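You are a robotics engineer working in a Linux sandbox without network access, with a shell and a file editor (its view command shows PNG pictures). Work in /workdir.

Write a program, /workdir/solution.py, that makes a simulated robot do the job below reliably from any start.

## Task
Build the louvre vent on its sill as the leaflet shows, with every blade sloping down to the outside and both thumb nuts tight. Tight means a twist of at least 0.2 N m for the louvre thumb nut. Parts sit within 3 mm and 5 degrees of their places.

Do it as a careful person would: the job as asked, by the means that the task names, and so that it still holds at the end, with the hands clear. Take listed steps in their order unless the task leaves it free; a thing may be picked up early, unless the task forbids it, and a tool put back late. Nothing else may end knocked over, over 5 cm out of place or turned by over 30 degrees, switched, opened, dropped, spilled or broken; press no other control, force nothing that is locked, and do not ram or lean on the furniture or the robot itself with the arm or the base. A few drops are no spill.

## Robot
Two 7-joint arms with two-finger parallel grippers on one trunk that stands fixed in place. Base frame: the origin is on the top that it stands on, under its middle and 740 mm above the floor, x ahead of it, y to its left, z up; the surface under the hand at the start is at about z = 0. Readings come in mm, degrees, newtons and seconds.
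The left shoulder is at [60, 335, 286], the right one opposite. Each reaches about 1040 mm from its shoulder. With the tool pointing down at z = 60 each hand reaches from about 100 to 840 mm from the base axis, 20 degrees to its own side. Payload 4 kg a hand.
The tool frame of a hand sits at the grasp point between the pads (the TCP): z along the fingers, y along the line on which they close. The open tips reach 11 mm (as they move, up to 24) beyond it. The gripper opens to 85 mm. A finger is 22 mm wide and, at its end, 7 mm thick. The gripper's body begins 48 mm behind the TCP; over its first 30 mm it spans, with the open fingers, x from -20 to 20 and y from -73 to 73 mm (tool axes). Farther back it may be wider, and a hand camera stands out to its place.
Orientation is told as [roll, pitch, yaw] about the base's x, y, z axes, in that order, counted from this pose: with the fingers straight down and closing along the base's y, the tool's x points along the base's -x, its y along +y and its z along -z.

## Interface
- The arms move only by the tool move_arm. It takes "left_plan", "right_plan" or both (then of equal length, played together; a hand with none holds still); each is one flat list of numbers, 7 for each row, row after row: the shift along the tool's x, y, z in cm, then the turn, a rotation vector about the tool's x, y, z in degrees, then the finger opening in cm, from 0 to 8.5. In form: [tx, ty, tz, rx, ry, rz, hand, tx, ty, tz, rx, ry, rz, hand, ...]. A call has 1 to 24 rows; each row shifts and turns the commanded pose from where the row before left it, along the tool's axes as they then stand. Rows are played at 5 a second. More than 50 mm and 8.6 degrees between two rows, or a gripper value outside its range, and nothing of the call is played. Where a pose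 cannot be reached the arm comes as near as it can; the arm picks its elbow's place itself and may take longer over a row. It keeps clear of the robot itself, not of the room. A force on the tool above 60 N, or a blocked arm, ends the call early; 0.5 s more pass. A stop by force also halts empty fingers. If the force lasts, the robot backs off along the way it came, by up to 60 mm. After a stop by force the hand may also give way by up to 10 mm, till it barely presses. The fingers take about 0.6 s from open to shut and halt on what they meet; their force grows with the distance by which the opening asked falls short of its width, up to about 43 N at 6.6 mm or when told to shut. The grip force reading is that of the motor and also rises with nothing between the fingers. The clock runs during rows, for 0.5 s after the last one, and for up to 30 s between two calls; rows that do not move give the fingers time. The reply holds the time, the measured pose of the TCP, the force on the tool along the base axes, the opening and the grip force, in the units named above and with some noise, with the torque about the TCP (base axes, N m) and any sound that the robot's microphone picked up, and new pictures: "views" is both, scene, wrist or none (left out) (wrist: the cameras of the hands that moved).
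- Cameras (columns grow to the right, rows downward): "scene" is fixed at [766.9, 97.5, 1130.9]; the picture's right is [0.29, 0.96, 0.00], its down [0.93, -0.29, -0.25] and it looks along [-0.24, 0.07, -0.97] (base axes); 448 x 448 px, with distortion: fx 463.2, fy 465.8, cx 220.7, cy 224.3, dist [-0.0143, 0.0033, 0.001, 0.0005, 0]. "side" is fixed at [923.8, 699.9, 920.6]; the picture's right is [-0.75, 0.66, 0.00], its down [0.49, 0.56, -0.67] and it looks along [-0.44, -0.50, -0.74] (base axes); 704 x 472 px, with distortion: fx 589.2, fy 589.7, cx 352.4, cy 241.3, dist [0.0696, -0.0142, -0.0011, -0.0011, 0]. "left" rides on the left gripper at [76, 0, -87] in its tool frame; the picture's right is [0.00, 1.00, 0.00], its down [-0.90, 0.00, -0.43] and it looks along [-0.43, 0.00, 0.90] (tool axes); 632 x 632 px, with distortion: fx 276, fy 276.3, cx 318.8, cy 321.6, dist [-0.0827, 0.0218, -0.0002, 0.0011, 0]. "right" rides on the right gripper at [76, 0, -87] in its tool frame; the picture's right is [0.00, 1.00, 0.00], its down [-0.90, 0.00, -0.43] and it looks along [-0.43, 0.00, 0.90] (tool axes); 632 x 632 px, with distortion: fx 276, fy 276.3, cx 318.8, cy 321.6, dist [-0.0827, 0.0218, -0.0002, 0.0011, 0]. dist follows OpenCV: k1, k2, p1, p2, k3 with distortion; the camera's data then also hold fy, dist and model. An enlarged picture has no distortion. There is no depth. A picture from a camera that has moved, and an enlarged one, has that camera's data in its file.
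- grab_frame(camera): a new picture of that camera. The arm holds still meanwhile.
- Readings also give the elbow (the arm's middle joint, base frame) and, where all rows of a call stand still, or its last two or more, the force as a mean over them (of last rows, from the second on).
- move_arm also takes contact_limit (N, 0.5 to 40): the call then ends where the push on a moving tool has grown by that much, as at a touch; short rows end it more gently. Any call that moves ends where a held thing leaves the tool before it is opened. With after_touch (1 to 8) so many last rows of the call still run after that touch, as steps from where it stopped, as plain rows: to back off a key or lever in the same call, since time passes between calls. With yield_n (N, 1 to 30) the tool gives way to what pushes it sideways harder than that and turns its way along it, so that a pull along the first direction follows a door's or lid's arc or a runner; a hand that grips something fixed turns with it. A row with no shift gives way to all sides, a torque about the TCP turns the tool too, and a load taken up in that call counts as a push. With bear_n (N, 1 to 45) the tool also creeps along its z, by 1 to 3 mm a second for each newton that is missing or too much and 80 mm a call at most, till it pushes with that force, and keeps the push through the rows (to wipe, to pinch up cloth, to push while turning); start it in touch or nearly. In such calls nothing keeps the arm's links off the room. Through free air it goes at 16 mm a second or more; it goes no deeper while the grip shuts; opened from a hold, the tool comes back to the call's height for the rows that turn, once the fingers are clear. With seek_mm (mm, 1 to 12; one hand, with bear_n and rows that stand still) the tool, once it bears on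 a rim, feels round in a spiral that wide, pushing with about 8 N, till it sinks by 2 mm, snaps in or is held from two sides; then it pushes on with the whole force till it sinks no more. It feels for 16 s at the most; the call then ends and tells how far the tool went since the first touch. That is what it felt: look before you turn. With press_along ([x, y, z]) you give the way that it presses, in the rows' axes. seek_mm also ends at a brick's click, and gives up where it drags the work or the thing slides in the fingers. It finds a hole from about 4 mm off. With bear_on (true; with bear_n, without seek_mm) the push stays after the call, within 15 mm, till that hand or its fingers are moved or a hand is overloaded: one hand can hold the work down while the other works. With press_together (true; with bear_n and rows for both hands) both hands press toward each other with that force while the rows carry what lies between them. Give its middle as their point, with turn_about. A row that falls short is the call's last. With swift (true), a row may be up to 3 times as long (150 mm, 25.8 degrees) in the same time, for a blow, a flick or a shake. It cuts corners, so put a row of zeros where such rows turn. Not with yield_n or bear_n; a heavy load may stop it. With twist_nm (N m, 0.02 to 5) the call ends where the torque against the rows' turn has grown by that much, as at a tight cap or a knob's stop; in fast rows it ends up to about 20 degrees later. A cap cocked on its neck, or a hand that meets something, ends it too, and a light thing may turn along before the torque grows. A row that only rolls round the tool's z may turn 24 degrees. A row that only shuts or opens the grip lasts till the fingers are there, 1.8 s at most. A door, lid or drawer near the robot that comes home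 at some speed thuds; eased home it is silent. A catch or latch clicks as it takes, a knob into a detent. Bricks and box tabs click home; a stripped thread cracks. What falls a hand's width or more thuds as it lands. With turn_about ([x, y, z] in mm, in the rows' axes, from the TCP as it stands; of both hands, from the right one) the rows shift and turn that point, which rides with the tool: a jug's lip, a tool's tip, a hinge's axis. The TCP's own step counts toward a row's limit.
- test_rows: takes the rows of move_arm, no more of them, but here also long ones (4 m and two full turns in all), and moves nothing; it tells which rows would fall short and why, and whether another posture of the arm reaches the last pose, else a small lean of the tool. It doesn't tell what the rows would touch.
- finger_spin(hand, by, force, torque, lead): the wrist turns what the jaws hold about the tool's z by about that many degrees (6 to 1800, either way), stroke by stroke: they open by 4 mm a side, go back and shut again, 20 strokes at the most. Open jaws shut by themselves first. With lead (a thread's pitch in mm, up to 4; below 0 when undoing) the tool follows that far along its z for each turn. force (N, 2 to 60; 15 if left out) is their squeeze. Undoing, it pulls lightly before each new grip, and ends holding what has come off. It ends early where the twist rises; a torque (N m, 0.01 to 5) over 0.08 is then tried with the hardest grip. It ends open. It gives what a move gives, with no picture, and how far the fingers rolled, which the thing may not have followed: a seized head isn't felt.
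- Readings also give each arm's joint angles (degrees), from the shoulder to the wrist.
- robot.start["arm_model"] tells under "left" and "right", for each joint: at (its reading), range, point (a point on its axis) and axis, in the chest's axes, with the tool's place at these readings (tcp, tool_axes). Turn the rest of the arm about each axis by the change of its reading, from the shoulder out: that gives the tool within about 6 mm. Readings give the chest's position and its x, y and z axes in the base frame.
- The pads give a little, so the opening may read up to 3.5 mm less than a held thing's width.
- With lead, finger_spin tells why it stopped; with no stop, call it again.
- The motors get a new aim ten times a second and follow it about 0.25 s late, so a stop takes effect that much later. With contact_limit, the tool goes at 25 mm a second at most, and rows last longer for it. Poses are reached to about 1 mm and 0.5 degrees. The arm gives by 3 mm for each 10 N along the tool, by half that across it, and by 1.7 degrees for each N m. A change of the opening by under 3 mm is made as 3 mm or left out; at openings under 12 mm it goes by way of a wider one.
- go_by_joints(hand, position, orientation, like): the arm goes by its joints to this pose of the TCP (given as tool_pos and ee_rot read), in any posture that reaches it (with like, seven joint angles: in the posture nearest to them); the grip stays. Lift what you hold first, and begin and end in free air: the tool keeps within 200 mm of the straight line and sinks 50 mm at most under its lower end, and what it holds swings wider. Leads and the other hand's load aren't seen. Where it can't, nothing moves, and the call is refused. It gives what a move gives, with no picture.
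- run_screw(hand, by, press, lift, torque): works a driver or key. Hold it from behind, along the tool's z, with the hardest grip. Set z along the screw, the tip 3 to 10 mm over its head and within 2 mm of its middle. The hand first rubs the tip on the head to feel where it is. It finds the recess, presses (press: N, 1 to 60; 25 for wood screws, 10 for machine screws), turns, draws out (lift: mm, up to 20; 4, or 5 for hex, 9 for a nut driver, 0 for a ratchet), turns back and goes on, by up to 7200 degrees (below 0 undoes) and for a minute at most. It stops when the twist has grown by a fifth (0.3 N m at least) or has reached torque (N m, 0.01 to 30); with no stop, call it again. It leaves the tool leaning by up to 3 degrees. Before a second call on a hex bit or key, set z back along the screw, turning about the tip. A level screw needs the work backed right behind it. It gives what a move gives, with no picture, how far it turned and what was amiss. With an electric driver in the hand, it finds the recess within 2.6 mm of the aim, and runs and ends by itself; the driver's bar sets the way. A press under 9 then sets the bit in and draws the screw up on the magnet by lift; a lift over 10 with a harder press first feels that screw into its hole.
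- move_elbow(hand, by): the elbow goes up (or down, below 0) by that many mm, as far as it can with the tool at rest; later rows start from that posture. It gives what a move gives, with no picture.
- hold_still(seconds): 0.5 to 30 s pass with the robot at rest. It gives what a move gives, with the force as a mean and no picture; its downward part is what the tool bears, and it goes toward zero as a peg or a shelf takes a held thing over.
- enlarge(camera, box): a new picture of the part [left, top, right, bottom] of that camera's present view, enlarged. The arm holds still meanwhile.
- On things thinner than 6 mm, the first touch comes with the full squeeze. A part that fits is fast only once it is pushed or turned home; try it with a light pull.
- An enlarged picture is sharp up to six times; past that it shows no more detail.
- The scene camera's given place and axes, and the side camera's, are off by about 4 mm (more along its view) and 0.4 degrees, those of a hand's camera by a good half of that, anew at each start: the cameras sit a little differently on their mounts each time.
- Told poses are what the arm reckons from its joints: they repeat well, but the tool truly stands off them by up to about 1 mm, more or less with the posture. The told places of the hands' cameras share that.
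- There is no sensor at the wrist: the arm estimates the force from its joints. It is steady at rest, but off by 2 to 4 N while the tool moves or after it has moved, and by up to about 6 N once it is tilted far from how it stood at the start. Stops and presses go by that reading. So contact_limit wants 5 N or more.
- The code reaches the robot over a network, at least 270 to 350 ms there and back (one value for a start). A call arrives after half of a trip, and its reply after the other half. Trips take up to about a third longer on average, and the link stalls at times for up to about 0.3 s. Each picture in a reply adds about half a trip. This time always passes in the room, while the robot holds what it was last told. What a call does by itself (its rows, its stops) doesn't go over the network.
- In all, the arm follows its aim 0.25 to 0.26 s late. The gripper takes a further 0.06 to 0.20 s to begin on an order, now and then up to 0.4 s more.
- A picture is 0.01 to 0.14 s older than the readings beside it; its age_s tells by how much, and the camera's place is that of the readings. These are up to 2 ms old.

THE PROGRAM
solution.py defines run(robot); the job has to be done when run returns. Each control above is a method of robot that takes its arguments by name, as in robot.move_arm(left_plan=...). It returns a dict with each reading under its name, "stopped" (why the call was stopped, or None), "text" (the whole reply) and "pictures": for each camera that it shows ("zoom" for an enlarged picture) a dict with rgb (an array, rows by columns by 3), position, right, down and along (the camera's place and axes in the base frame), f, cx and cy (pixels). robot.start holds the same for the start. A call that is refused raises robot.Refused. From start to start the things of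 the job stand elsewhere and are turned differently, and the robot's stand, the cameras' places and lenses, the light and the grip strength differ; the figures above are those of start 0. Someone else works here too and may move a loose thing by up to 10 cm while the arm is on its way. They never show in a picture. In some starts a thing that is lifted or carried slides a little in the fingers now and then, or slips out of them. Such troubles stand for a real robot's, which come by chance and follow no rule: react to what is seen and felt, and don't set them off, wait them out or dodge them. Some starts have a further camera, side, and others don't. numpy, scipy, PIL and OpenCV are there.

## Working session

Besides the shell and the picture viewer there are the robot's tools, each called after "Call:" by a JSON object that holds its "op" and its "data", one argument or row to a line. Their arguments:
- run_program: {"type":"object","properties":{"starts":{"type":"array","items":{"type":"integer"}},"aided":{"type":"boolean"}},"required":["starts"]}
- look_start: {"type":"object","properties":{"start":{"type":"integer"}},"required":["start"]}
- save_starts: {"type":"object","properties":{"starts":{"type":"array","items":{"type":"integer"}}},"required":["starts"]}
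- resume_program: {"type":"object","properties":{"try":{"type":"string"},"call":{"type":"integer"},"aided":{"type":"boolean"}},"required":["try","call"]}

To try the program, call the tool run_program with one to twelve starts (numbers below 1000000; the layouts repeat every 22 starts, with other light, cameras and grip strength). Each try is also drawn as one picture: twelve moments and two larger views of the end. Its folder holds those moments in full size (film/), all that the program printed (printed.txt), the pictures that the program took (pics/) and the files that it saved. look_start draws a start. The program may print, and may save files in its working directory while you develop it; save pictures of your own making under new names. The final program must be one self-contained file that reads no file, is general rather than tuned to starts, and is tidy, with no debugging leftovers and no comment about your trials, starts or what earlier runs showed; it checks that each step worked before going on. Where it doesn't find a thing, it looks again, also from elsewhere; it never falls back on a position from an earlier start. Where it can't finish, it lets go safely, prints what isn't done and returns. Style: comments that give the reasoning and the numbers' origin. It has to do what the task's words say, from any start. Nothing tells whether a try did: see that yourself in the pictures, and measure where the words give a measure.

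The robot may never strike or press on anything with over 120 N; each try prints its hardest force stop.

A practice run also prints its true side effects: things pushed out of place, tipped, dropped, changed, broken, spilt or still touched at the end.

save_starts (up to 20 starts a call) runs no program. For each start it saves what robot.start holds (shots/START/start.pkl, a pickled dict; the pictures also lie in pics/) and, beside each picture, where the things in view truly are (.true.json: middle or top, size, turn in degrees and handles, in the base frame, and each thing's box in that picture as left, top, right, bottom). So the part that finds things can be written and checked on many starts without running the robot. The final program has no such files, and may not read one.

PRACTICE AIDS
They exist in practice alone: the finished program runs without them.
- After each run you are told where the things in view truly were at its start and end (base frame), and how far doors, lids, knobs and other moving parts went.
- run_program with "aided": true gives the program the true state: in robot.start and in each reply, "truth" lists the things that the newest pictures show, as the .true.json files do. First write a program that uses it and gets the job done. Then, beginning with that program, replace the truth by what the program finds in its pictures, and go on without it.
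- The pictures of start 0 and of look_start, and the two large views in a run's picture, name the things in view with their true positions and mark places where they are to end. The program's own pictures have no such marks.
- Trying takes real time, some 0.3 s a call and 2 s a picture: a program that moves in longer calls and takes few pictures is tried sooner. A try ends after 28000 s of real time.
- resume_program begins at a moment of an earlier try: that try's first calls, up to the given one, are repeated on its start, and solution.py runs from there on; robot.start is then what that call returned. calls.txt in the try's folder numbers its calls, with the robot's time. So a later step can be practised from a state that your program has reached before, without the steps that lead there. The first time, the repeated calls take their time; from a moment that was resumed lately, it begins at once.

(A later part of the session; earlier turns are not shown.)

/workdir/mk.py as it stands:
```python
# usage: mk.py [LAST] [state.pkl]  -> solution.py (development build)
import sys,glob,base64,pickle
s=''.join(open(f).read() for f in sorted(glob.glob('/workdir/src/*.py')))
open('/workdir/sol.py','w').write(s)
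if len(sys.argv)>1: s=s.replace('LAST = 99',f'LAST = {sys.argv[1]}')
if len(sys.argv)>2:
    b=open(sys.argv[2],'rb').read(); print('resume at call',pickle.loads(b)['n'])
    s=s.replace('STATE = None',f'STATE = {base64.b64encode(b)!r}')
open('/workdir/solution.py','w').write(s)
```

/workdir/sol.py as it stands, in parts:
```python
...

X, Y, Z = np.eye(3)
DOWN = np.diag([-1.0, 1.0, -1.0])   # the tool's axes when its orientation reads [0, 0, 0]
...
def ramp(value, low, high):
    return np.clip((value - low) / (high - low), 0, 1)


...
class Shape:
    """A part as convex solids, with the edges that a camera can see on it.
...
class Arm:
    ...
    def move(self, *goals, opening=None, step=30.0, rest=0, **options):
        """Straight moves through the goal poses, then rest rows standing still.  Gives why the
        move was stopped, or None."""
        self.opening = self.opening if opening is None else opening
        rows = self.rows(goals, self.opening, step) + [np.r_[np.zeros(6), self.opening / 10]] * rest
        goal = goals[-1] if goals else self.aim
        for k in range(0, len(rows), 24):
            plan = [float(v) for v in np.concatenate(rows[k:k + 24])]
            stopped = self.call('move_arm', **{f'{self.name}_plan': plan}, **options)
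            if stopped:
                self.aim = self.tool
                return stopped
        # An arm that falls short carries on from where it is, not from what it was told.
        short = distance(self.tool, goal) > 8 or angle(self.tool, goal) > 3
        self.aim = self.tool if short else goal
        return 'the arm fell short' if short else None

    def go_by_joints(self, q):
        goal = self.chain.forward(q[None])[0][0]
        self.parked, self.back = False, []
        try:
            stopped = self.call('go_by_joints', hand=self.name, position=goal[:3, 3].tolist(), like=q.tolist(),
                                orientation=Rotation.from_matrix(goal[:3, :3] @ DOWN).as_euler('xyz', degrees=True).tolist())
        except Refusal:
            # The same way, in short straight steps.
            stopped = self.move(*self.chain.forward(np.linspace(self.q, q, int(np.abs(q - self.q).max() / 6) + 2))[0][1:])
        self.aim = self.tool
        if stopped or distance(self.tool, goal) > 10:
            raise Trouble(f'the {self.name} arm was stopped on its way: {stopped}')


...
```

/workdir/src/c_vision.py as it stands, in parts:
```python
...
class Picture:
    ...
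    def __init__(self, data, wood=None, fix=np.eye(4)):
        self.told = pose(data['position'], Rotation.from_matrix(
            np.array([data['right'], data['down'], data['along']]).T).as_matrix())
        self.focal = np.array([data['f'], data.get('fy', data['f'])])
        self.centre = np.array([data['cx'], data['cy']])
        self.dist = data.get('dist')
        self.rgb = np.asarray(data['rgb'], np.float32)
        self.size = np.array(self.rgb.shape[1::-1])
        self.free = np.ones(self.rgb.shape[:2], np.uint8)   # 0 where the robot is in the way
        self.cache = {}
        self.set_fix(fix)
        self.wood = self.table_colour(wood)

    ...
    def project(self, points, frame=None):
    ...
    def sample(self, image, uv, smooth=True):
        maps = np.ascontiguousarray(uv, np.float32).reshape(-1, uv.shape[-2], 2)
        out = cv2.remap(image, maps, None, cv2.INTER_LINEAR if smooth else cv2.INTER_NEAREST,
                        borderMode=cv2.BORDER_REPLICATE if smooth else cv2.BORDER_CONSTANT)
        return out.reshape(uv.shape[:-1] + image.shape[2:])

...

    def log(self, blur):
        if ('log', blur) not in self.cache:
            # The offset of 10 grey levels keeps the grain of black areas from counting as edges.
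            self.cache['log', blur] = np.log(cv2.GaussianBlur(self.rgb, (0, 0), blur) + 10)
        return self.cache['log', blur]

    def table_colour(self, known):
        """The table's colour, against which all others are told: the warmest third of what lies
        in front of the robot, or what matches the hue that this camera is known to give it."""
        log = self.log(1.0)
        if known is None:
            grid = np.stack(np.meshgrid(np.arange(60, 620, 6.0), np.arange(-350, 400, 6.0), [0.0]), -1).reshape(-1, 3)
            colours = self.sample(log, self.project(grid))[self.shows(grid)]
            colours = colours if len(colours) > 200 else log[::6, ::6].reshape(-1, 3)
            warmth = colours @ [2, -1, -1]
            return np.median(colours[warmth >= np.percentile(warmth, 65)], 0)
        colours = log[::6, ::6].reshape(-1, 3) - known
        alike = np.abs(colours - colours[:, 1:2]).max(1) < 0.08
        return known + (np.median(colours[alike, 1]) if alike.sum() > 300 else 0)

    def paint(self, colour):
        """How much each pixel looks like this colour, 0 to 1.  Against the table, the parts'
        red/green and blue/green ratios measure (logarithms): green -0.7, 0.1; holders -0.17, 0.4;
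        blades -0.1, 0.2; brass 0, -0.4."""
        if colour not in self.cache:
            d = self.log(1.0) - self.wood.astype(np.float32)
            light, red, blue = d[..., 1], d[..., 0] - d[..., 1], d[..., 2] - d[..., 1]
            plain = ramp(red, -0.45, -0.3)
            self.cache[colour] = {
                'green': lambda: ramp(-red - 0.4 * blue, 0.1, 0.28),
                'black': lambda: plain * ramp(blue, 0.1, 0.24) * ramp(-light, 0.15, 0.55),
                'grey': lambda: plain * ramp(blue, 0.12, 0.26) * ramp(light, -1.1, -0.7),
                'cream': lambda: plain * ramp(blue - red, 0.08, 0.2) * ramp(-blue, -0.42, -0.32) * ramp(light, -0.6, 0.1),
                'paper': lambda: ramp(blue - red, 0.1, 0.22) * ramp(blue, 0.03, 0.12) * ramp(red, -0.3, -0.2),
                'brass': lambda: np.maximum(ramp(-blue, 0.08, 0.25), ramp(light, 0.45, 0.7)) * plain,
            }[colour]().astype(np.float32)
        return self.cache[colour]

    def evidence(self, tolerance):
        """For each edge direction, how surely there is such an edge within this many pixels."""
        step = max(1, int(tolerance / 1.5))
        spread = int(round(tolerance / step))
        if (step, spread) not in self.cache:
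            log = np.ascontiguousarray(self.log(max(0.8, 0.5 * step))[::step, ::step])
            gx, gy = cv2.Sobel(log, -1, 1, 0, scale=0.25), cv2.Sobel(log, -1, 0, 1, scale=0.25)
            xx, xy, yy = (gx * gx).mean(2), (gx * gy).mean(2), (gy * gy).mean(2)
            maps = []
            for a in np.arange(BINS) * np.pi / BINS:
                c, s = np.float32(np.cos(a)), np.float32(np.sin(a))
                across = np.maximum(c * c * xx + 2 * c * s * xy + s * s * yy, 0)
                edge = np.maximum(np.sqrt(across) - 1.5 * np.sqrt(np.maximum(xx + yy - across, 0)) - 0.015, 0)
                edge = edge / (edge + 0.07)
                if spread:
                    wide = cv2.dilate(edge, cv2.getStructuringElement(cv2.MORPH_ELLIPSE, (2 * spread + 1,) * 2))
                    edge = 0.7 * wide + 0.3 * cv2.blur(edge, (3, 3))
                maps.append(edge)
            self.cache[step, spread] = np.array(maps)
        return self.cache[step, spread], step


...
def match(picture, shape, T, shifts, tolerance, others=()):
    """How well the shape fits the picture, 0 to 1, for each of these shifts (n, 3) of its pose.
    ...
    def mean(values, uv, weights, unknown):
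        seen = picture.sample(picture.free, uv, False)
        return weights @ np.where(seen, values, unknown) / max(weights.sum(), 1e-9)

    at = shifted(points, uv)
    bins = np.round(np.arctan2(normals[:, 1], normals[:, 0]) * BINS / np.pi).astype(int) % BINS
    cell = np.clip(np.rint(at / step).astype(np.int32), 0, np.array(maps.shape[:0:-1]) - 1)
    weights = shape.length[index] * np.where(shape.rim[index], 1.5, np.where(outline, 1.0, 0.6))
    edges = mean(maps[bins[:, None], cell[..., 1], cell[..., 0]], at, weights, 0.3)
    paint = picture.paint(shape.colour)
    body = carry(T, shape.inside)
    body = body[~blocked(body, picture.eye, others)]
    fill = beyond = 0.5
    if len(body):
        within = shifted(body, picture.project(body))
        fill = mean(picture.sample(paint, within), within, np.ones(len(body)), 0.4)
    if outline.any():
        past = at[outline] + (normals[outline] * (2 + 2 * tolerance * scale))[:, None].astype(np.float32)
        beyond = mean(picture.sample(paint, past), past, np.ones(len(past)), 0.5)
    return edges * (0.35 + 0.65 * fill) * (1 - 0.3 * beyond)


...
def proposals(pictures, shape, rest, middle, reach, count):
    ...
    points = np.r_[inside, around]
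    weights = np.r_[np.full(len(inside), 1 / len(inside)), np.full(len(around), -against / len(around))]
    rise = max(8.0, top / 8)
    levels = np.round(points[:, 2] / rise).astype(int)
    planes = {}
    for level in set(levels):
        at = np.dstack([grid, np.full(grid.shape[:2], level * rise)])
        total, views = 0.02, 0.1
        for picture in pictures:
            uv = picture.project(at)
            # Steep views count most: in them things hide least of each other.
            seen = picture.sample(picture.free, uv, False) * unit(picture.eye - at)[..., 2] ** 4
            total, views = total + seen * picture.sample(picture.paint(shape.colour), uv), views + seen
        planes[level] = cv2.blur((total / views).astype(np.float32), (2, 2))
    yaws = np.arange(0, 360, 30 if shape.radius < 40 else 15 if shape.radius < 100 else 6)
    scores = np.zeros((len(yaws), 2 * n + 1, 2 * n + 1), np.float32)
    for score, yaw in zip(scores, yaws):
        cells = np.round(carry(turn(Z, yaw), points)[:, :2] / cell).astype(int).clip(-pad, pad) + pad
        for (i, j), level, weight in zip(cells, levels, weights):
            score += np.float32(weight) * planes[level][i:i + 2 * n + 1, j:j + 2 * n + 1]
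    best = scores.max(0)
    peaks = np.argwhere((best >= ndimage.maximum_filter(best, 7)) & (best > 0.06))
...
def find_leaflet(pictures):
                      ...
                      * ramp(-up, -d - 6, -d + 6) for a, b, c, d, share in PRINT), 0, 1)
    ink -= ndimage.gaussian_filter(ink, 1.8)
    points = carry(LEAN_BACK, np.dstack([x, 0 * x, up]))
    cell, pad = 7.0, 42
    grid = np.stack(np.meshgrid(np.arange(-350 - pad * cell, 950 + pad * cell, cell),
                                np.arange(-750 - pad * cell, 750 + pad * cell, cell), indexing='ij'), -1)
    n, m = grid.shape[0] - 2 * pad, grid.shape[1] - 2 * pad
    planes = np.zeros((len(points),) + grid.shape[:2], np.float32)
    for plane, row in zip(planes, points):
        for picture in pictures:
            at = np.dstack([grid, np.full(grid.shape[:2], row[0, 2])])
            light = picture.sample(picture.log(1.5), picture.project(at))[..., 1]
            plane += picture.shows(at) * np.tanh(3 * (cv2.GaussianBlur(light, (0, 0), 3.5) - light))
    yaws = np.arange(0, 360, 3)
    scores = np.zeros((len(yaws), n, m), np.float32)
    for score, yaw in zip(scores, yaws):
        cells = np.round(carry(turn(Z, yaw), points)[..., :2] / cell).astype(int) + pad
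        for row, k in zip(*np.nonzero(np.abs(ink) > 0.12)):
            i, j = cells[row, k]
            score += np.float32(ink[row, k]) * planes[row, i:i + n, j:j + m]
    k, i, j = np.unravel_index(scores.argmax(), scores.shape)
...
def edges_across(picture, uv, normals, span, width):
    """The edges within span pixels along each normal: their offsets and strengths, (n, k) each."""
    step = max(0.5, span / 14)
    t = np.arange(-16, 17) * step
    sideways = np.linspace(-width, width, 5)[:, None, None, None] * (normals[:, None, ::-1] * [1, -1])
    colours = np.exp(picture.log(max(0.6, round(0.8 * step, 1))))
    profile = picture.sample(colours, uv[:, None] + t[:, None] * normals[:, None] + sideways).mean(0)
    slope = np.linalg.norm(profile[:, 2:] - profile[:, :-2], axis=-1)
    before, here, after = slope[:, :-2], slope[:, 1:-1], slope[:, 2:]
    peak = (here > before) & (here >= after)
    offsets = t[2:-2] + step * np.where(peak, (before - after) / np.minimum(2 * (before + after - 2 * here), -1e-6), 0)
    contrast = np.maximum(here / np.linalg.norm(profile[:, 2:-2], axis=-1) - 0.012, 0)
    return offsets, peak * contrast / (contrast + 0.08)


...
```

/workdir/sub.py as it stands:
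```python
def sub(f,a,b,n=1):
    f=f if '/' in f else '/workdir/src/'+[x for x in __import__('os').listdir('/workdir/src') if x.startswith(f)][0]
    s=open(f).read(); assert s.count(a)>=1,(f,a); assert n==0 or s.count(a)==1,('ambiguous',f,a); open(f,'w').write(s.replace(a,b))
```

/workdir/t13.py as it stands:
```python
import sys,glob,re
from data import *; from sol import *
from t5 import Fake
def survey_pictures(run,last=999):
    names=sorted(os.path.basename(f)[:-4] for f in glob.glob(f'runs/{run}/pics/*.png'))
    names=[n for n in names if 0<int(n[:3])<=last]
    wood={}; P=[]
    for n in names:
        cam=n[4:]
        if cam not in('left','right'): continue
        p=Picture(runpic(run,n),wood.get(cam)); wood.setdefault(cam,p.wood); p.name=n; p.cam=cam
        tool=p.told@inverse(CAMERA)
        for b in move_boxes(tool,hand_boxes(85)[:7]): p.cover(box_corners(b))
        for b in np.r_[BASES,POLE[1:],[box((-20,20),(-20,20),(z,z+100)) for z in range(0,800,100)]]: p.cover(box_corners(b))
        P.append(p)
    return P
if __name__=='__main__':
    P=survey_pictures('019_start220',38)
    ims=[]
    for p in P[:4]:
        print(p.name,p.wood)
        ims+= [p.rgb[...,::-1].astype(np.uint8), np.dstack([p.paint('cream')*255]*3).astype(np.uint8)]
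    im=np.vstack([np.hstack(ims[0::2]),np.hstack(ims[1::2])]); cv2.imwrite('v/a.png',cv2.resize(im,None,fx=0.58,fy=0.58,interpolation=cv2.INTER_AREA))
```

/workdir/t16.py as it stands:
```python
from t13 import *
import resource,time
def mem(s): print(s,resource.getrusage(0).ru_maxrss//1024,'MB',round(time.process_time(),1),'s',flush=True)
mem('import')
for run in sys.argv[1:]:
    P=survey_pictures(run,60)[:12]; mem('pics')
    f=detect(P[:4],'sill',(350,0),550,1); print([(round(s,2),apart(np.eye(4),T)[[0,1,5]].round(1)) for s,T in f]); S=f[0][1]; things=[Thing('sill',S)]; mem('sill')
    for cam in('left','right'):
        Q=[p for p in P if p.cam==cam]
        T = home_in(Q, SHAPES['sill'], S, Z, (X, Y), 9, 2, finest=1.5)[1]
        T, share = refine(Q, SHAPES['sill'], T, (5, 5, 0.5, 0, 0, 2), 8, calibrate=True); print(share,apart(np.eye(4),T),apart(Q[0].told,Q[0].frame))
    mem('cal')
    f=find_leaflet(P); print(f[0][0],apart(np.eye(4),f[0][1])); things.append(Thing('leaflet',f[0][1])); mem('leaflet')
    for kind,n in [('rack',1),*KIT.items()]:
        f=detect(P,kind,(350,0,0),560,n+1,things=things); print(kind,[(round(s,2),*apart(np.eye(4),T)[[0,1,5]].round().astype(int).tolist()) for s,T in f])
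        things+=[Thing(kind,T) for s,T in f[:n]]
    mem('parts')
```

```bash
cd /workdir && python3 - <<'EOF'
from sub import sub
sub('c_',"self.rgb = np.asarray(data['rgb'], np.float32)","self.rgb = np.asarray(data['rgb'], np.uint8)")
sub('c_','''    def log(self, blur):
        if ('log', blur) not in self.cache:
            # The offset of 10 grey levels keeps the grain of black areas from counting as edges.
            self.cache['log', blur] = np.log(cv2.GaussianBlur(self.rgb, (0, 0), blur) + 10)
        return self.cache['log', blur]
''','''    def smooth(self, blur, part=np.s_[:]):
        # The offset of 10 grey levels keeps the grain of black areas from counting as edges.
        return cv2.GaussianBlur(self.rgb[part].astype(np.float32), (0, 0), blur) + 10

    def log(self, blur, step=1):
        return np.log(self.smooth(blur)[::step, ::step])
''')
sub('c_','''        log = self.log(1.0)
        if known is None:
''','''        if known is None:
            log = self.log(1.0)
''')
sub('c_','''        colours = log[::6, ::6].reshape(-1, 3) - known''','''        colours = self.log(1.0, 6).reshape(-1, 3) - known''')
sub('c_','''    def paint(self, colour):
        """How much each pixel looks like this colour, 0 to 1.''','''    def paint(self, colour, uv):
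        """How much these pixels look like this colour, 0 to 1.''')
sub('c_','''            self.cache[colour] = {
''','''            self.cache[colour] = np.uint8(255 * {
''')
sub('c_','''            }[colour]().astype(np.float32)
        return self.cache[colour]
''','''            }[colour]())
        return self.sample(self.cache[colour], uv) / np.float32(255)
''')
sub('c_','''        """For each edge direction, how surely there is such an edge within this many pixels."""
        step = max(1, int(tolerance / 1.5))
        spread = int(round(tolerance / step))
        if (step, spread) not in self.cache:
            log = np.ascontiguousarray(self.log(max(0.8, 0.5 * step))[::step, ::step])
''','''        """For each edge direction, how surely (0 to 255) there is such an edge within this many
        pixels; and how many pixels make one cell of these maps."""
        step = max(1, round(tolerance / 1.4))
        spread = tolerance > 0.5
        if (step, spread) not in self.cache:
            log = self.log(max(0.8, 0.5 * step), step)
''')
sub('c_','''                    wide = cv2.dilate(edge, cv2.getStructuringElement(cv2.MORPH_ELLIPSE, (2 * spread + 1,) * 2))
                    edge = 0.7 * wide + 0.3 * cv2.blur(edge, (3, 3))
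                maps.append(edge)
''','''                    edge = 0.7 * cv2.dilate(edge, cv2.getStructuringElement(cv2.MORPH_CROSS, (3, 3))) + 0.3 * cv2.blur(edge, (3, 3))
                maps.append(np.uint8(255 * edge))
''')
sub('c_','''cell[..., 0]], at, weights, 0.3)
    paint = picture.paint(shape.colour)
''','''cell[..., 0]] / 255, at, weights, 0.3)
''')
sub('c_','picture.sample(paint, within)','picture.paint(shape.colour, within)')
sub('c_','picture.sample(paint, past)','picture.paint(shape.colour, past)')
sub('c_','picture.sample(picture.paint(shape.colour), uv)','picture.paint(shape.colour, uv)')
sub('c_','''    for plane, row in zip(planes, points):
        for picture in pictures:
            at = np.dstack([grid, np.full(grid.shape[:2], row[0, 2])])
            light = picture.sample(picture.log(1.5), picture.project(at))[..., 1]
''','''    for picture in pictures:
        grey = picture.log(1.5)[..., 1].copy()
        for plane, row in zip(planes, points):
            at = np.dstack([grid, np.full(grid.shape[:2], row[0, 2])])
            light = picture.sample(grey, picture.project(at))
''')
sub('c_','''    colours = np.exp(picture.log(max(0.6, round(0.8 * step, 1))))
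    profile = picture.sample(colours, uv[:, None] + t[:, None] * normals[:, None] + sideways).mean(0)
''','''    at = uv[:, None] + t[:, None] * normals[:, None] + sideways
    (left, top), (right, bottom) = (np.maximum(limit, 0).astype(int) for limit in (at.min((0, 1, 2)) - 4, at.max((0, 1, 2)) + 5))
    profile = picture.sample(picture.smooth(max(0.6, 0.8 * step), np.s_[top:bottom, left:right]), at - (left, top)).mean(0)
''')
sub('a_','''X, Y, Z = np.eye(3)''','''cv2.setNumThreads(1)    # the pictures are small: more threads only wait for each other

X, Y, Z = np.eye(3)''')
EOF
grep -n "paint\|'paper'" src/*.py | cut -c1-140; python3 mk.py 0;  python3 t16.py 019_start220; OMP_NUM_THREADS=1 python3 t16.py 019_start201 020_start229
```

```text
src/b_shapes.py:147:    'leaflet': Shape('paper', [carry(LEAN_BACK, block((-210, 210), (0, 2), (1, 302)))], [],
src/c_vision.py:81:    def paint(self, colour, uv):
src/c_vision.py:94:                'paper': lambda: ramp(blue - red, 0.1, 0.22) * ramp(blue, 0.03, 0.12) * ramp(red, -0.3, -0.2),
src/c_vision.py:166:        fill = mean(picture.paint(shape.colour, within), within, np.ones(len(body)), 0.4)
src/c_vision.py:169:        beyond = mean(picture.paint(shape.colour, past), past, np.ones(len(past)), 0.5)
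src/c_vision.py:231:            total, views = total + seen * picture.paint(shape.colour, uv), views + seen
import 86 MB 0.7 s
pics 115 MB 1.1 s
[(0.45, array([353., 169.,  90.]))]
sill 160 MB 3.9 s
0.8816015518179136 [350.36 170.91  -0.08   0.    -0.    89.97] [-3.04  2.41  0.65 -0.04  0.2   0.14]
0.7713067598762225 [350.5  170.66  -0.23   0.     0.    89.95] [-1.23  2.34  0.86 -0.17  0.43  0.11]
cal 188 MB 5.6 s
1.8414515 [266.69 -48.89   0.     0.    -0.    89.36]
leaflet 206 MB 8.5 s
rack [(0.71, 526, 139, -84)]
channel [(0.6, 358, -48, 120), (0.6, 455, 296, -81), (0.22, 370, -83, 30)]
head [(0.69, 311, 530, -17), (0.09, 780, 5, 173)]
grey holder [(0.56, 573, 444, 74), (0.56, 425, 384, 90), (0.56, 330, 387, 124), (0.52, 546, 354, 83), (0.23, 9, 319, 44)]
black holder [(0.71, 568, -13, 82), (0.69, 491, -37, 102), (0.65, 427, -42, 76), (0.63, 548, -108, 96), (0.22, -160, 6, 110)]
nut [(0.69, 477, -139, 0), (0.6, 381, -114, -30), (0.21, -8, 341, 30)]
parts 255 MB 22.2 s
import 86 MB 0.5 s
pics 115 MB 0.7 s
[(0.41, array([ 338.9, -128.7,  134.9]))]
sill 162 MB 3.8 s
0.8685917065929031 [ 339.71 -126.28    0.     -0.     -0.    135.  ] [-0.61 -1.57 -0.2   0.16 -0.11 -0.05]
0.9088606327969856 [ 339.95 -127.88    0.57   -0.      0.    134.92] [-1.85 -0.4  -4.24 -0.11  0.21  0.15]
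cal 190 MB 5.5 s
1.6125948 [ 489.76 -431.67   -0.      0.     -0.    125.85]
leaflet 209 MB 8.3 s
rack [(0.72, 473, -42, 117)]
channel [(0.67, 219, 23, -48), (0.62, 578, -308, 126), (0.22, 670, 558, 42)]
head [(0.71, 155, 225, 50), (0.25, -167, 281, 47)]
grey holder [(0.55, 290, 117, 137), (0.5, 330, 38, 157), (0.47, 168, 129, 130), (0.47, 360, 156, 117), (0.11, 341, -304, 11)]
black holder [(0.7, 616, -229, 134), (0.67, 601, -160, 134), (0.61, 535, -222, 136), (0.61, 656, -273, 140), (0.36, 870, 351, -53)]
nut [(0.71, 700, -226, 30), (0.66, 643, -385, -150), (0.19, 925, -426, -150)]
parts 248 MB 21.4 s
pics 253 MB 21.6 s
[(0.37, array([ 337.9, -127.1,  135.2]))]
sill 253 MB 24.9 s
0.9244744829578646 [ 337.83 -128.08   -0.58    0.     -0.    134.87] [ 0.32 -1.09  1.29 -0.21 -0.06 -0.28]
0.9158523395392748 [ 338.24 -127.17   -0.1     0.     -0.    135.04] [-0.67  0.88 -1.23  0.03  0.17  0.16]
cal 253 MB 26.6 s
1.868248 [ 460.41 -513.31    0.      0.     -0.    142.22]
leaflet 253 MB 29.4 s
rack [(0.75, 426, 19, 142)]
channel [(0.69, 562, -308, 171), (0.56, 113, -77, -78), (0.24, 668, 554, 43)]
head [(0.72, 169, 201, 36), (0.26, -169, 282, 45)]
grey holder [(0.59, 339, 144, 131), (0.56, 284, 183, 117), (0.53, 179, 76, 130), (0.52, 223, 141, 156), (0.33, 476, -273, -20)]
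black holder [(0.75, 577, -60, 112), (0.7, 537, -113, 143), (0.69, 623, -140, 102), (0.67, 476, -272, 160), (0.36, 872, 352, -60)]
nut [(0.71, 702, -220, -150), (0.61, 665, -335, 30), (0.2, 918, -432, -90)]
parts 253 MB 43.3 s
```

```bash
cd /workdir && python3 - <<'EOF'
from sub import sub
sub('c_','''                'paper': lambda: ramp(blue - red, 0.1, 0.22) * ramp(blue, 0.03, 0.12) * ramp(red, -0.3, -0.2),
''','')
sub('b_',"Shape('paper'","Shape('cream'")
sub('z_',"builtins.print(' ' * 2600)","builtins.print('\\n' * 2600)")
EOF
python3 mk.py
cat > mon.sh <<'EOF'
while true; do (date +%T; free -m | sed -n 2p; ps aux --sort=-rss | head -9 | awk '{print $3,$6,$11,$12,$13}' | cut -c1-110 | tr '\n' ';'; echo) >> /tmp/mon.txt; sleep 60; done
EOF
nohup setsid bash mon.sh >/dev/null 2>&1 &
```

```text
(no output)
```

Call:
{"op": "run_program", "data": {
  "starts": [244,248,249,254,257,262]
}}

```text
start 244: the program ran to its end; ended at 1832 s after 452 calls; force stops 0; side effects: none; picture: runs/021_start244/film.png
truly, at the start (base frame, mm): blade holder middle [593.0, -63.0, 20.0], turned 161.0 degrees; blade holder middle [322.0, 145.0, 20.0], turned 141.0 degrees; louvre blade middle [452.0, 23.0, 31.0], turned 137.0 degrees; blade holder middle [664.0, -210.0, 20.0], turned 153.0 degrees; blade holder middle [244.0, 223.0, 20.0], turned 134.0 degrees; louvre blade middle [429.0, -3.0, 31.0], turned 137.0 degrees; blade holder middle [581.0, -147.0, 20.0], turned 119.0 degrees; blade holder middle [255.0, 78.0, 20.0], turned 151.0 degrees; louvre blade middle [405.0, -28.0, 31.0], turned 137.0 degrees; blade holder middle [594.0, -267.0, 20.0], turned 135.0 degrees; blade holder middle [209.0, 125.0, 20.0], turned 106.0 degrees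; louvre blade middle [381.0, -54.0, 31.0], turned 137.0 degrees; louvre head middle [123.0, 212.0, 6.0], turned -141.0 degrees; jamb channel middle [489.0, -257.0, 80.0], turned 126.0 degrees; jamb channel middle [114.0, -2.0, 80.0], turned -74.0 degrees; louvre thumb nut middle [696.0, -289.0, 8.0], turned 131.0 degrees
truly, at the end (base frame, mm): blade holder middle [414.0, -203.0, 80.0], turned 135.0 degrees; blade holder middle [264.0, -52.0, 80.0], turned 135.0 degrees; louvre blade middle [340.0, -128.0, 161.0], turned -45.0 degrees; blade holder middle [414.0, -203.0, 160.0], turned 135.0 degrees; blade holder middle [264.0, -52.0, 40.0], turned 135.0 degrees; louvre blade middle [340.0, -129.0, 121.0], turned -45.0 degrees; blade holder middle [414.0, -203.0, 40.0], turned 135.0 degrees; blade holder middle [264.0, -52.0, 120.0], turned 135.0 degrees; louvre blade middle [340.0, -129.0, 81.0], turned -45.0 degrees; blade holder middle [414.0, -203.0, 120.0], turned 135.0 degrees; blade holder middle [264.0, -52.0, 160.0], turned 135.0 degrees; louvre blade middle [339.0, -128.0, 41.0], turned -45.0 degrees; louvre head middle [339.0, -128.0, 179.0], turned -45.0 degrees; jamb channel middle [263.0, -51.0, 100.0], turned -45.0 degrees; jamb channel middle [416.0, -205.0, 100.0], turned 135.0 degrees; louvre thumb nut middle [418.0, -207.0, 193.0], turned 147.0 degrees

































































































































































































































































































































































































































































































































































































































































































































































































































































































































































































































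































































































































































































































































































































































































































































































































































































































































































































































































































































































































































































































































































































































































































































































































































































































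[68] REFUSED
[221] black holder: it does not go on
[451] The louvre vent is built and both nuts are tight. wall 2318 cpu 59 MB 256

start 248: the program ran to its end; ended at 2038 s after 519 calls; force stops 0; side effects: none; picture: runs/021_start248/film.png
truly, at the start (base frame, mm): blade holder middle [298.0, -160.0, 20.0], turned 27.0 degrees; blade holder middle [458.0, 84.0, 20.0], turned 55.0 degrees; louvre blade middle [394.0, -48.0, 31.0], turned 50.0 degrees; blade holder middle [103.0, -240.0, 20.0], turned 57.0 degrees; blade holder middle [531.0, 152.0, 20.0], turned 61.0 degrees; louvre blade middle [367.0, -26.0, 31.0], turned 50.0 degrees; blade holder middle [153.0, -119.0, 20.0], turned 46.0 degrees; blade holder middle [429.0, 146.0, 20.0], turned 37.0 degrees; louvre blade middle [340.0, -4.0, 31.0], turned 50.0 degrees; blade holder middle [186.0, -172.0, 20.0], turned 7.0 degrees; blade holder middle [463.0, 205.0, 20.0], turned 40.0 degrees; louvre blade middle [313.0, 19.0, 31.0], turned 50.0 degrees; louvre head middle [469.0, 392.0, 6.0], turned 107.0 degrees; jamb channel middle [71.0, -87.0, 80.0], turned 22.0 degrees; jamb channel middle [347.0, 341.0, 80.0], turned -136.0 degrees; louvre thumb nut middle [21.0, -174.0, 8.0], turned 8.0 degrees
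truly, at the end (base frame, mm): blade holder middle [152.0, 10.0, 160.0], turned 45.0 degrees; blade holder middle [301.0, 161.0, 160.0], turned 45.0 degrees; louvre blade middle [227.0, 86.0, 161.0], turned 45.0 degrees; blade holder middle [152.0, 10.0, 40.0], turned 45.0 degrees; blade holder middle [302.0, 161.0, 40.0], turned 45.0 degrees; louvre blade middle [226.0, 85.0, 121.0], turned 45.0 degrees; blade holder middle [152.0, 10.0, 80.0], turned 45.0 degrees; blade holder middle [302.0, 161.0, 120.0], turned 45.0 degrees; louvre blade middle [227.0, 86.0, 81.0], turned 45.0 degrees; blade holder middle [152.0, 10.0, 120.0], turned 45.0 degrees; blade holder middle [301.0, 161.0, 80.0], turned 45.0 degrees; louvre blade middle [227.0, 86.0, 41.0], turned 45.0 degrees; louvre head middle [227.0, 86.0, 179.0], turned -135.0 degrees; jamb channel middle [151.0, 8.0, 100.0], turned 45.0 degrees; jamb channel middle [303.0, 162.0, 100.0], turned -135.0 degrees; louvre thumb nut middle [306.0, 165.0, 193.0], turned 116.0 degrees






































































































































































































































































































































































































































































































































































































































































































































































































































































































































































































































































































































































































































































































































































































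



































































































































































































































































































































































































































































































































































































































































































































































































































































































































































































[106] setback: a black holder is not where it was
[285] setback: the grey holder is not seen in its place
[519] The louvre vent is built and both nuts are tight. wall 2332 cpu 91 MB 374

start 249: the program ran to its end; ended at 1987 s after 626 calls; force stops 0; side effects: none; picture: runs/021_start249/film.png
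truly, at the start (base frame, mm): blade holder middle [247.0, -159.0, 20.0], turned 47.0 degrees; blade holder middle [479.0, 93.0, 20.0], turned 46.0 degrees; louvre blade middle [384.0, -38.0, 31.0], turned 63.0 degrees; blade holder middle [214.0, -247.0, 20.0], turned 27.0 degrees; blade holder middle [569.0, 142.0, 20.0], turned 29.0 degrees; louvre blade middle [352.0, -22.0, 31.0], turned 63.0 degrees; blade holder middle [168.0, -109.0, 20.0], turned 71.0 degrees; blade holder middle [417.0, 126.0, 20.0], turned 52.0 degrees; louvre blade middle [321.0, -7.0, 31.0], turned 63.0 degrees; blade holder middle [64.0, -196.0, 20.0], turned 45.0 degrees; blade holder middle [462.0, 177.0, 20.0], turned 38.0 degrees; louvre blade middle [290.0, 9.0, 31.0], turned 63.0 degrees; louvre head middle [499.0, 322.0, 6.0], turned 147.0 degrees; jamb channel middle [54.0, -95.0, 80.0], turned 37.0 degrees; jamb channel middle [391.0, 253.0, 80.0], turned -115.0 degrees; louvre thumb nut middle [144.0, -275.0, 8.0], turned 17.0 degrees
truly, at the end (base frame, mm): blade holder middle [151.0, 9.0, 80.0], turned 45.0 degrees; blade holder middle [301.0, 161.0, 160.0], turned 45.0 degrees; louvre blade middle [226.0, 85.0, 121.0], turned -135.0 degrees; blade holder middle [151.0, 10.0, 40.0], turned 45.0 degrees; blade holder middle [301.0, 161.0, 40.0], turned 45.0 degrees; louvre blade middle [226.0, 85.0, 81.0], turned -135.0 degrees; blade holder middle [150.0, 10.0, 120.0], turned 45.0 degrees; blade holder middle [301.0, 160.0, 80.0], turned 45.0 degrees; louvre blade middle [226.0, 85.0, 41.0], turned -135.0 degrees; blade holder middle [150.0, 10.0, 160.0], turned 45.0 degrees; blade holder middle [301.0, 160.0, 120.0], turned 45.0 degrees; louvre blade middle [289.0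, 8.0, 31.0], turned 64.0 degrees; louvre head middle [499.0, 322.0, 6.0], turned 147.0 degrees; jamb channel middle [54.0, -95.0, 80.0], turned 37.0 degrees; jamb channel middle [391.0, 253.0, 80.0], turned -115.0 degrees; louvre thumb nut middle [144.0, -275.0, 8.0], turned 17.0 degrees



























































































































































































































































































































































































































































































































































































































































































































































































































































































































































































































































































































































































































































































































































































































































































































































































































































































































































































































































































































































































































































































































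[103] setback: it slipped out of the right hand
[326] setback: no blade is to be found
[367] setback: no blade is to be found
[410] setback: no blade is to be found
[453] setback: no blade is to be found
[496] setback: no blade is to be found
[539] setback: no blade is to be found
[582] setback: no blade is to be found
[625] Stopped: too many tries.
[626] Not done: blade 4, channel, channel, head, nut, nut, tightening the nuts. wall 1615 cpu 107 MB 297

start 254: the program ran to its end; ended at 2078 s after 619 calls; force stops 0; side effects: none; picture: runs/021_start254/film.png
truly, at the start (base frame, mm): blade holder middle [532.0, -23.0, 20.0], turned 126.0 degrees; blade holder middle [576.0, 374.0, 20.0], turned 103.0 degrees; louvre blade middle [566.0, 195.0, 31.0], turned 93.0 degrees; blade holder middle [566.0, -90.0, 20.0], turned 96.0 degrees; blade holder middle [527.0, 452.0, 20.0], turned 94.0 degrees; louvre blade middle [531.0, 193.0, 31.0], turned 93.0 degrees; blade holder middle [343.0, -14.0, 20.0], turned 112.0 degrees; blade holder middle [467.0, 347.0, 20.0], turned 94.0 degrees; louvre blade middle [496.0, 192.0, 31.0], turned 93.0 degrees; blade holder middle [438.0, -18.0, 20.0], turned 124.0 degrees; blade holder middle [418.0, 472.0, 20.0], turned 81.0 degrees; louvre blade middle [461.0, 190.0, 31.0], turned 93.0 degrees; louvre head middle [363.0, 578.0, 6.0], turned 174.0 degrees; jamb channel middle [367.0, -95.0, 80.0], turned 76.0 degrees; jamb channel middle [314.0, 431.0, 80.0], turned -95.0 degrees; louvre thumb nut middle [544.0, -176.0, 8.0], turned 82.0 degrees
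truly, at the end (base frame, mm): blade holder middle [350.0, 63.0, 80.0], turned 90.0 degrees; blade holder middle [350.0, 276.0, 40.0], turned 90.0 degrees; louvre blade middle [376.0, 144.0, 92.0], turned -111.0 degrees; blade holder middle [350.0, 63.0, 40.0], turned 90.0 degrees; blade holder middle [350.0, 276.0, 80.0], turned 90.0 degrees; louvre blade middle [349.0, 170.0, 121.0], turned -90.0 degrees; blade holder middle [350.0, 63.0, 160.0], turned 89.0 degrees; blade holder middle [350.0, 276.0, 120.0], turned 90.0 degrees; louvre blade middle [350.0, 169.0, 81.0], turned 90.0 degrees; blade holder middle [350.0, 63.0, 120.0], turned 90.0 degrees; blade holder middle [350.0, 276.0, 160.0], turned 91.0 degrees; louvre blade middle [350.0, 168.0, 41.0], turned -90.0 degrees; louvre head middle [363.0, 578.0, 6.0], turned 174.0 degrees; jamb channel middle [540.0, 421.0, 80.0], turned 135.0 degrees; jamb channel middle [314.0, 431.0, 80.0], turned -95.0 degrees; louvre thumb nut middle [544.0, -176.0, 8.0], turned 82.0 degrees



































































































































































































































































































































































































































































































































































































































































































































































































































































































































































































































































































































































































































































































































































































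

























































































































































































































































































































































































































[108] REFUSED
[273] setback: it slipped out of the left hand
[326] blade: it does not get down to its ledges
[335] blade: it does not get down to its ledges
[347] setback: the blade did not get to its place
[363] blade: it does not get down to its ledges
[372] blade: it does not get down to its ledges
[384] setback: the blade did not get to its place
[400] blade: it does not get down to its ledges
[413] setback: the blade is not seen in its place
[453] setback: no blade is to be found
[494] setback: no blade is to be found
[535] setback: no blade is to be found
[576] setback: no blade is to be found
[617] Stopped: too many tries.
[618] Not done: blade 4, channel, channel, head, nut, nut, tightening the nuts. wall 1754 cpu 116 MB 300

start 257: the program ran to its end; ended at 2749 s after 812 calls; force stops 0; side effects: none; picture: runs/021_start257/film.png
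truly, at the start (base frame, mm): blade holder middle [601.0, -147.0, 20.0], turned 132.0 degrees; blade holder middle [398.0, 140.0, 20.0], turned 131.0 degrees; louvre blade middle [496.0, -6.0, 31.0], turned 134.0 degrees; blade holder middle [679.0, -203.0, 20.0], turned 122.0 degrees; blade holder middle [328.0, 191.0, 20.0], turned 121.0 degrees; louvre blade middle [471.0, -30.0, 31.0], turned 134.0 degrees; blade holder middle [519.0, -195.0, 20.0], turned 117.0 degrees; blade holder middle [181.0, 7.0, 20.0], turned 137.0 degrees; louvre blade middle [446.0, -54.0, 31.0], turned 134.0 degrees; blade holder middle [555.0, -269.0, 20.0], turned 137.0 degrees; blade holder middle [230.0, 87.0, 20.0], turned 119.0 degrees; louvre blade middle [421.0, -79.0, 31.0], turned 134.0 degrees; louvre head middle [92.0, 197.0, 6.0], turned -149.0 degrees; jamb channel middle [475.0, -331.0, 80.0], turned 102.0 degrees; jamb channel middle [127.0, 72.0, 80.0], turned -49.0 degrees; louvre thumb nut middle [734.0, -306.0, 8.0], turned 137.0 degrees
truly, at the end (base frame, mm): blade holder middle [414.0, -203.0, 80.0], turned 135.0 degrees; blade holder middle [264.0, -53.0, 80.0], turned 135.0 degrees; louvre blade middle [339.0, -129.0, 161.0], turned -45.0 degrees; blade holder middle [415.0, -203.0, 40.0], turned 135.0 degrees; blade holder middle [264.0, -53.0, 40.0], turned 135.0 degrees; louvre blade middle [339.0, -129.0, 121.0], turned -45.0 degrees; blade holder middle [414.0, -203.0, 160.0], turned 135.0 degrees; blade holder middle [264.0, -53.0, 160.0], turned 135.0 degrees; louvre blade middle [339.0, -129.0, 81.0], turned -45.0 degrees; blade holder middle [414.0, -203.0, 120.0], turned 135.0 degrees; blade holder middle [264.0, -53.0, 120.0], turned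 135.0 degrees; louvre blade middle [340.0, -129.0, 41.0], turned -45.0 degrees; louvre head middle [338.0, -128.0, 179.0], turned -45.0 degrees; jamb channel middle [263.0, -52.0, 100.0], turned -45.0 degrees; jamb channel middle [416.0, -205.0, 100.0], turned 135.0 degrees; louvre thumb nut middle [260.0, -49.0, 198.0], turned 61.0 degrees






























































































































































































































































































































































































































































































































































































































































































































































































































































































































































































































































































































































































































































































































































































































































































































































































































































































































































































































































































































































































































































































































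[66] setback: a black holder is not where it was
[391] setback: it slipped out of the right hand
[460] setback: no nut is to be found
[510] setback: no nut is to be found
[560] setback: no nut is to be found
[610] setback: no nut is to be found
[660] setback: no nut is to be found
[710] setback: no nut is to be found
[760] setback: no nut is to be found
[810] Stopped: too many tries.
[812] Not done: nut, tightening the nuts. wall 2198 cpu 124 MB 254

start 262: the program ran to its end; ended at 1886 s after 458 calls; force stops 0; side effects: none; picture: runs/021_start262/film.png
truly, at the start (base frame, mm): blade holder middle [612.0, -137.0, 20.0], turned 141.0 degrees; blade holder middle [362.0, 179.0, 20.0], turned 136.0 degrees; louvre blade middle [460.0, 65.0, 31.0], turned 145.0 degrees; blade holder middle [601.0, -308.0, 20.0], turned 117.0 degrees; blade holder middle [266.0, 229.0, 20.0], turned 145.0 degrees; louvre blade middle [440.0, 36.0, 31.0], turned 145.0 degrees; blade holder middle [570.0, -101.0, 20.0], turned 110.0 degrees; blade holder middle [293.0, 93.0, 20.0], turned 130.0 degrees; louvre blade middle [420.0, 7.0, 31.0], turned 145.0 degrees; blade holder middle [507.0, -252.0, 20.0], turned 139.0 degrees; blade holder middle [252.0, 139.0, 20.0], turned 127.0 degrees; louvre blade middle [400.0, -21.0, 31.0], turned 145.0 degrees; louvre head middle [135.0, 226.0, 6.0], turned -146.0 degrees; jamb channel middle [505.0, -335.0, 80.0], turned 148.0 degrees; jamb channel middle [145.0, -54.0, 80.0], turned -43.0 degrees; louvre thumb nut middle [684.0, -402.0, 8.0], turned 146.0 degrees
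truly, at the end (base frame, mm): blade holder middle [414.0, -202.0, 40.0], turned 135.0 degrees; blade holder middle [264.0, -52.0, 160.0], turned 135.0 degrees; louvre blade middle [339.0, -127.0, 161.0], turned -45.0 degrees; blade holder middle [414.0, -202.0, 120.0], turned 135.0 degrees; blade holder middle [264.0, -52.0, 120.0], turned 135.0 degrees; louvre blade middle [339.0, -128.0, 121.0], turned -45.0 degrees; blade holder middle [414.0, -202.0, 80.0], turned 135.0 degrees; blade holder middle [264.0, -52.0, 40.0], turned 135.0 degrees; louvre blade middle [339.0, -128.0, 81.0], turned -45.0 degrees; blade holder middle [414.0, -202.0, 160.0], turned 135.0 degrees; blade holder middle [264.0, -52.0, 80.0], turned 135.0 degrees; louvre blade middle [339.0, -127.0, 41.0], turned -45.0 degrees; louvre head middle [340.0, -127.0, 179.0], turned -45.0 degrees; jamb channel middle [263.0, -51.0, 100.0], turned -45.0 degrees; jamb channel middle [416.0, -203.0, 100.0], turned 135.0 degrees; louvre thumb nut middle [260.0, -48.0, 193.0], turned -111.0 degrees





































































































































































































































































































































































































































































































































































































































































































































































































































































































































































































































































































































































































































































































































































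

































































































































































































































































































































































































































































































































































































































































































































































































































































































































































































































































































































[92] REFUSED
[457] The louvre vent is built and both nuts are tight. wall 2243 cpu 67 MB 259
```

```bash
cd /workdir; tail -75 /tmp/mon.txt | grep -A2 "06:1[1-2]\|06:3[0]" | cut -c1-400 | head; sed -n 7,12p /tmp/mon.txt | cut -c1-700; cat > lg.sh <<'EOF'
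#!/bin/bash
# lg.sh run from to : compact log between call numbers
python3 - "$@" <<'PY'
import sys,re
run,a,b=sys.argv[1],int(sys.argv[2]),int(sys.argv[3]); brief=len(sys.argv)>4; n=0
for l in open(f'/workdir/runs/{run}/printed.txt'):
    m=re.match(r'#(\d+)',l)
    if m: n=int(m[1])
    if not l.strip() or not a<=n<=b: continue
    if re.match(r'#\d+ (grab_frame|enlarge)',l): continue
    if brief and ('go_by_joints' in l and 'REFUSED' not in l): continue
    l=re.sub(r' M \[[^]]*\]','',l).replace("'contact_limit': ",'cl').replace('move_arm ','').replace('go_by_joints','J').replace('the force on the tool changed by as much as was asked','TOUCH').replace('array','').replace(', ',',')
    l=re.sub(r'; the commanded.*','',l); l=re.sub(r' +',' ',l)
    print(l.rstrip()[:260])
PY
EOF
chmod +x lg.sh; ./lg.sh 021_start249 88 135; grep -n "watch\|blade" runs/021_start249/printed.txt | grep -v "held\|seated\|locate" | cut -c1-200 | head -20
```

```text
#88 313s right {cl8} [154.3,13.3,199.1] [0.1,-34.8,-135.0] F [-0.8,-0.5,0.6] gap 40.0 34.0
#89 320s right {cl20} [153.4,12.4,55.8] [0.1,-34.9,-135.0] F [0.6,-0.7,0.9] gap 40.0 34.1
#90 322s right {cl8} [153.7,13.0,52.3] [-0.1,-34.9,-134.9] F [1.1,0.6,1.6] gap 40.0 34.4 stopped in row 5 (right hand): TOUCH
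 at seat [ 0.53 -0.42 1.14 0.02 0.03 -0.03]
#91 324s right {} [153.6,13.0,52.2] [-0.1,-34.9,-134.9] F [1.1,0.7,1.4] gap 56.5 0.0
#92 326s right {cl14} [153.3,13.0,82.8] [-0.1,-34.9,-134.9] F [0.6,0.8,0.4] gap 56.5 0.1
#93 333s right {cl14} [154.0,12.8,255.6] [-0.1,-34.9,-134.9] F [0.8,-0.2,0.9] gap 56.5 0.1
 frame 0.88 [ 0.29 0.59 -0.21 0.03 0.05 -0.03]
 seated black holder 0.55 0.91 [ 0.45 0.39 -0.36 -0. -0.1 0.26]
=== fitted 2 at call 94
 PLAN ('blade',0,0) blade True right 0.46 lean 0.0 25.0 [291.01 10.59 30.5 ]
#95 341s J right {'dq': 1} [216.3,18.0,305.9] [-3.4,-17.2,-125.9] F [0.8,0.6,0.1] gap 56.5 0.0
#96 343s J right {'dq': 2} [291.1,10.0,282.8] [-0.2,0.1,-116.6] F [0.8,-0.6,-0.9] gap 56.5 0.1
 locate blade 0.87 0.99 [ 0.65 -0.09 0. -0. -0. -0.05]
#98 351s right {cl14} [290.4,8.9,112.1] [0.3,-0.2,-116.6] F [-0.1,0.8,0.8] gap 20.5 0.0
 locate blade 0.84 1.0 [-0.41 -0.55 0. -0. -0. -0.08]
#100 355s right {cl14} [289.8,10.3,58.5] [0.0,-0.1,-116.9] F [0.9,-0.4,1.5] gap 20.5 0.1
#101 356s right {} [289.7,9.9,58.2] [0.0,-0.1,-116.9] F [0.4,-0.4,1.8] gap 4.5 32.3
#102 360s right {cl14} [289.7,10.2,139.6] [0.0,0.0,-116.9] F [-1.9,-0.2,0.1] gap 0.0 25.6 stopped in row 3 (right hand): the held thing left the tool
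#103 362s right {} [289.7,10.1,139.7] [0.0,-0.1,-116.9] F [-1.9,0.0,0.1] gap 20.8 0.1
setback: it slipped out of the right hand
=== fitted 2 at call 103
#104 368s right {cl14} [289.6,9.3,282.5] [0.0,0.0,-116.9] F [0.5,0.6,-1.2] gap 20.8 0.1
#105 370s J right {'dq': 3} [245.7,-33.3,283.6] [0.3,8.0,-134.8] F [1.7,0.2,0.4] gap 20.8 0.1
#107 377s J right {'dq': 2} [222.7,10.8,282.7] [0.1,-20.1,0.0] F [1.6,-0.2,1.4] gap 20.8 0.0
#109 383s J right {'dq': 2} [275.2,-25.4,262.1] [0.5,-2.1,-135.6] F [1.6,0.2,0.4] gap 20.8 0.1
#110 390s J right {'dq': 2} [355.8,-38.6,278.2] [14.4,-16.2,89.1] F [-0.7,-1.6,-1.0] gap 20.8 0.2
 hunt blade [(0.21,([ 412.,-141., 2.])),(0.13,([ 72.,-145., 2.]))]
#112 400s J right {'dq': 6} [367.4,-185.6,265.5] [0.1,7.9,-135.2] F [0.3,-0.3,0.5] gap 20.8 0.1
#114 409s J right {'dq': 6} [391.3,-209.5,263.7] [7.5,-19.1,44.3] F [1.1,0.4,0.4] gap 20.8 0.0
#116 415s J right {'dq': 4} [381.3,-150.6,301.4] [-0.8,-1.6,-177.4] F [1.4,0.1,0.6] gap 20.8 0.0
#117 421s J right {'dq': 1} [391.7,-71.6,263.1] [-7.6,-19.2,-44.3] F [-0.1,1.0,0.2] gap 20.8 0.1
 identify blade [0.18] [ 414.83 -170.27 2.25 41.3 -101.25 -101.25]
#119 427s J right {'dq': 3} [408.6,-471.4,323.6] [-3.5,-9.9,-113.5] F [0.5,-0.7,-0.6] gap 20.8 0.1
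#120 431s J right {'dq': 14} [116.5,-655.3,379.8] [0.0,0.0,-179.9] F [1.2,-0.6,-1.2] gap 20.8 0.1
#121 434s J left {'dq': 3} [325.4,423.3,376.7] [-1.7,3.5,157.3] F [-0.5,1.6,-0.5] gap 85.2 0.1
#122 438s J left {'dq': 2} [234.9,174.5,363.1] [0.0,7.9,135.1] F [1.9,1.4,-0.2] gap 85.2 0.1
#124 441s J left {'dq': 5} [416.6,330.7,363.0] [0.3,8.1,-180.0] F [0.8,0.0,-2.3] gap 85.2 0.1
#126 445s J left {'dq': 1} [497.2,79.7,363.2] [0.1,8.0,-179.9] F [1.3,1.0,-1.2] gap 85.2 0.2
#128 450s J left {'dq': 0} [256.9,430.5,362.7] [0.2,8.1,-179.9] F [1.7,-0.2,0.2] gap 85.2 0.0
#130 454s J left {'dq': 1} [154.7,244.6,363.2] [-0.2,8.0,135.0] F [2.6,0.7,-0.7] gap 85.2 0.0
#132 458s J left {'dq': 0} [596.9,330.6,363.1] [0.0,8.1,179.9] F [-0.7,-0.2,-1.6] gap 85.2 0.1
#134 464s J left {'dq': 8} [116.2,654.8,380.3] [-0.2,-0.1,-179.7] F [3.2,1.1,-2.8] gap 85.2 0.1
#135 467s J right {'dq': 3} [325.1,-425.0,376.6] [1.7,3.8,-157.6] F [0.7,0.1,0.0] gap 20.8 0.0
143:    PLAN ('blade', 0, 0) blade True right 0.46 lean 0.0 25.0 [291.01  10.59  30.5 ]
165:    hunt blade [(0.21, array([ 412., -141.,    2.])), (0.13, array([  72., -145.,    2.]))]
173:    identify blade [0.18] [ 414.83 -170.27    2.25   41.3  -101.25 -101.25]
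203:    hunt blade [(0.17, array([  20., -440.,    2.])), (0.14, array([ 438., -229.,    2.]))]
205:    PLAN ('blade', 0, 0) blade True right 0.46 lean 0.0 25.0 [322.09  -4.86  30.5 ]
290:    PLAN ('blade', 0, 1) blade True right 0.46 lean 0.0 25.0 [353.84 -20.8   30.5 ]
378:    PLAN ('blade', 0, 2) blade True right 0.5 lean 0.0 25.0 [385.02 -36.92  30.5 ]
465:setback: no blade is to be found
474:    hunt blade [(0.24, array([ 411., -141.,    2.])), (0.08, array([   6., -187.,    2.]))]
482:    identify blade [0.25] [ 415.4  -170.1     2.25   41.77 -100.84 -100.84]
511:    hunt blade [(0.15, array([ -86., -335.,    2.])), (0.09, array([ 402., -265.,    2.]))]
513:setback: no blade is to be found
522:    hunt blade [(0.22, array([ 412., -140.,    2.])), (0.12, array([  7., 248.,   2.]))]
530:    identify blade [0.18] [ 434.27 -149.83    2.25   41.77 -100.84 -100.84]
560:    hunt blade [(0.16, array([ -86., -341.,    2.])), (0.12, array([-94., 574.,   2.]))]
562:setback: no blade is to be found
571:    hunt blade [(0.23, array([ 411., -141.,    2.])), (0.13, array([  7., 246.,   2.]))]
579:    identify blade [0.19] [ 416.13 -167.97    2.25   41.77 -100.84 -100.84]
609:    hunt blade [(0.21, array([-78., 554.,   2.])), (0.15, array([ -90., -340.,    2.]))]
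611:setback: no blade is to be foundtail: cannot open '/tmp/mon.txt' for reading: No such file or directory
sed: can't read /tmp/mon.txt: No such file or directory
```

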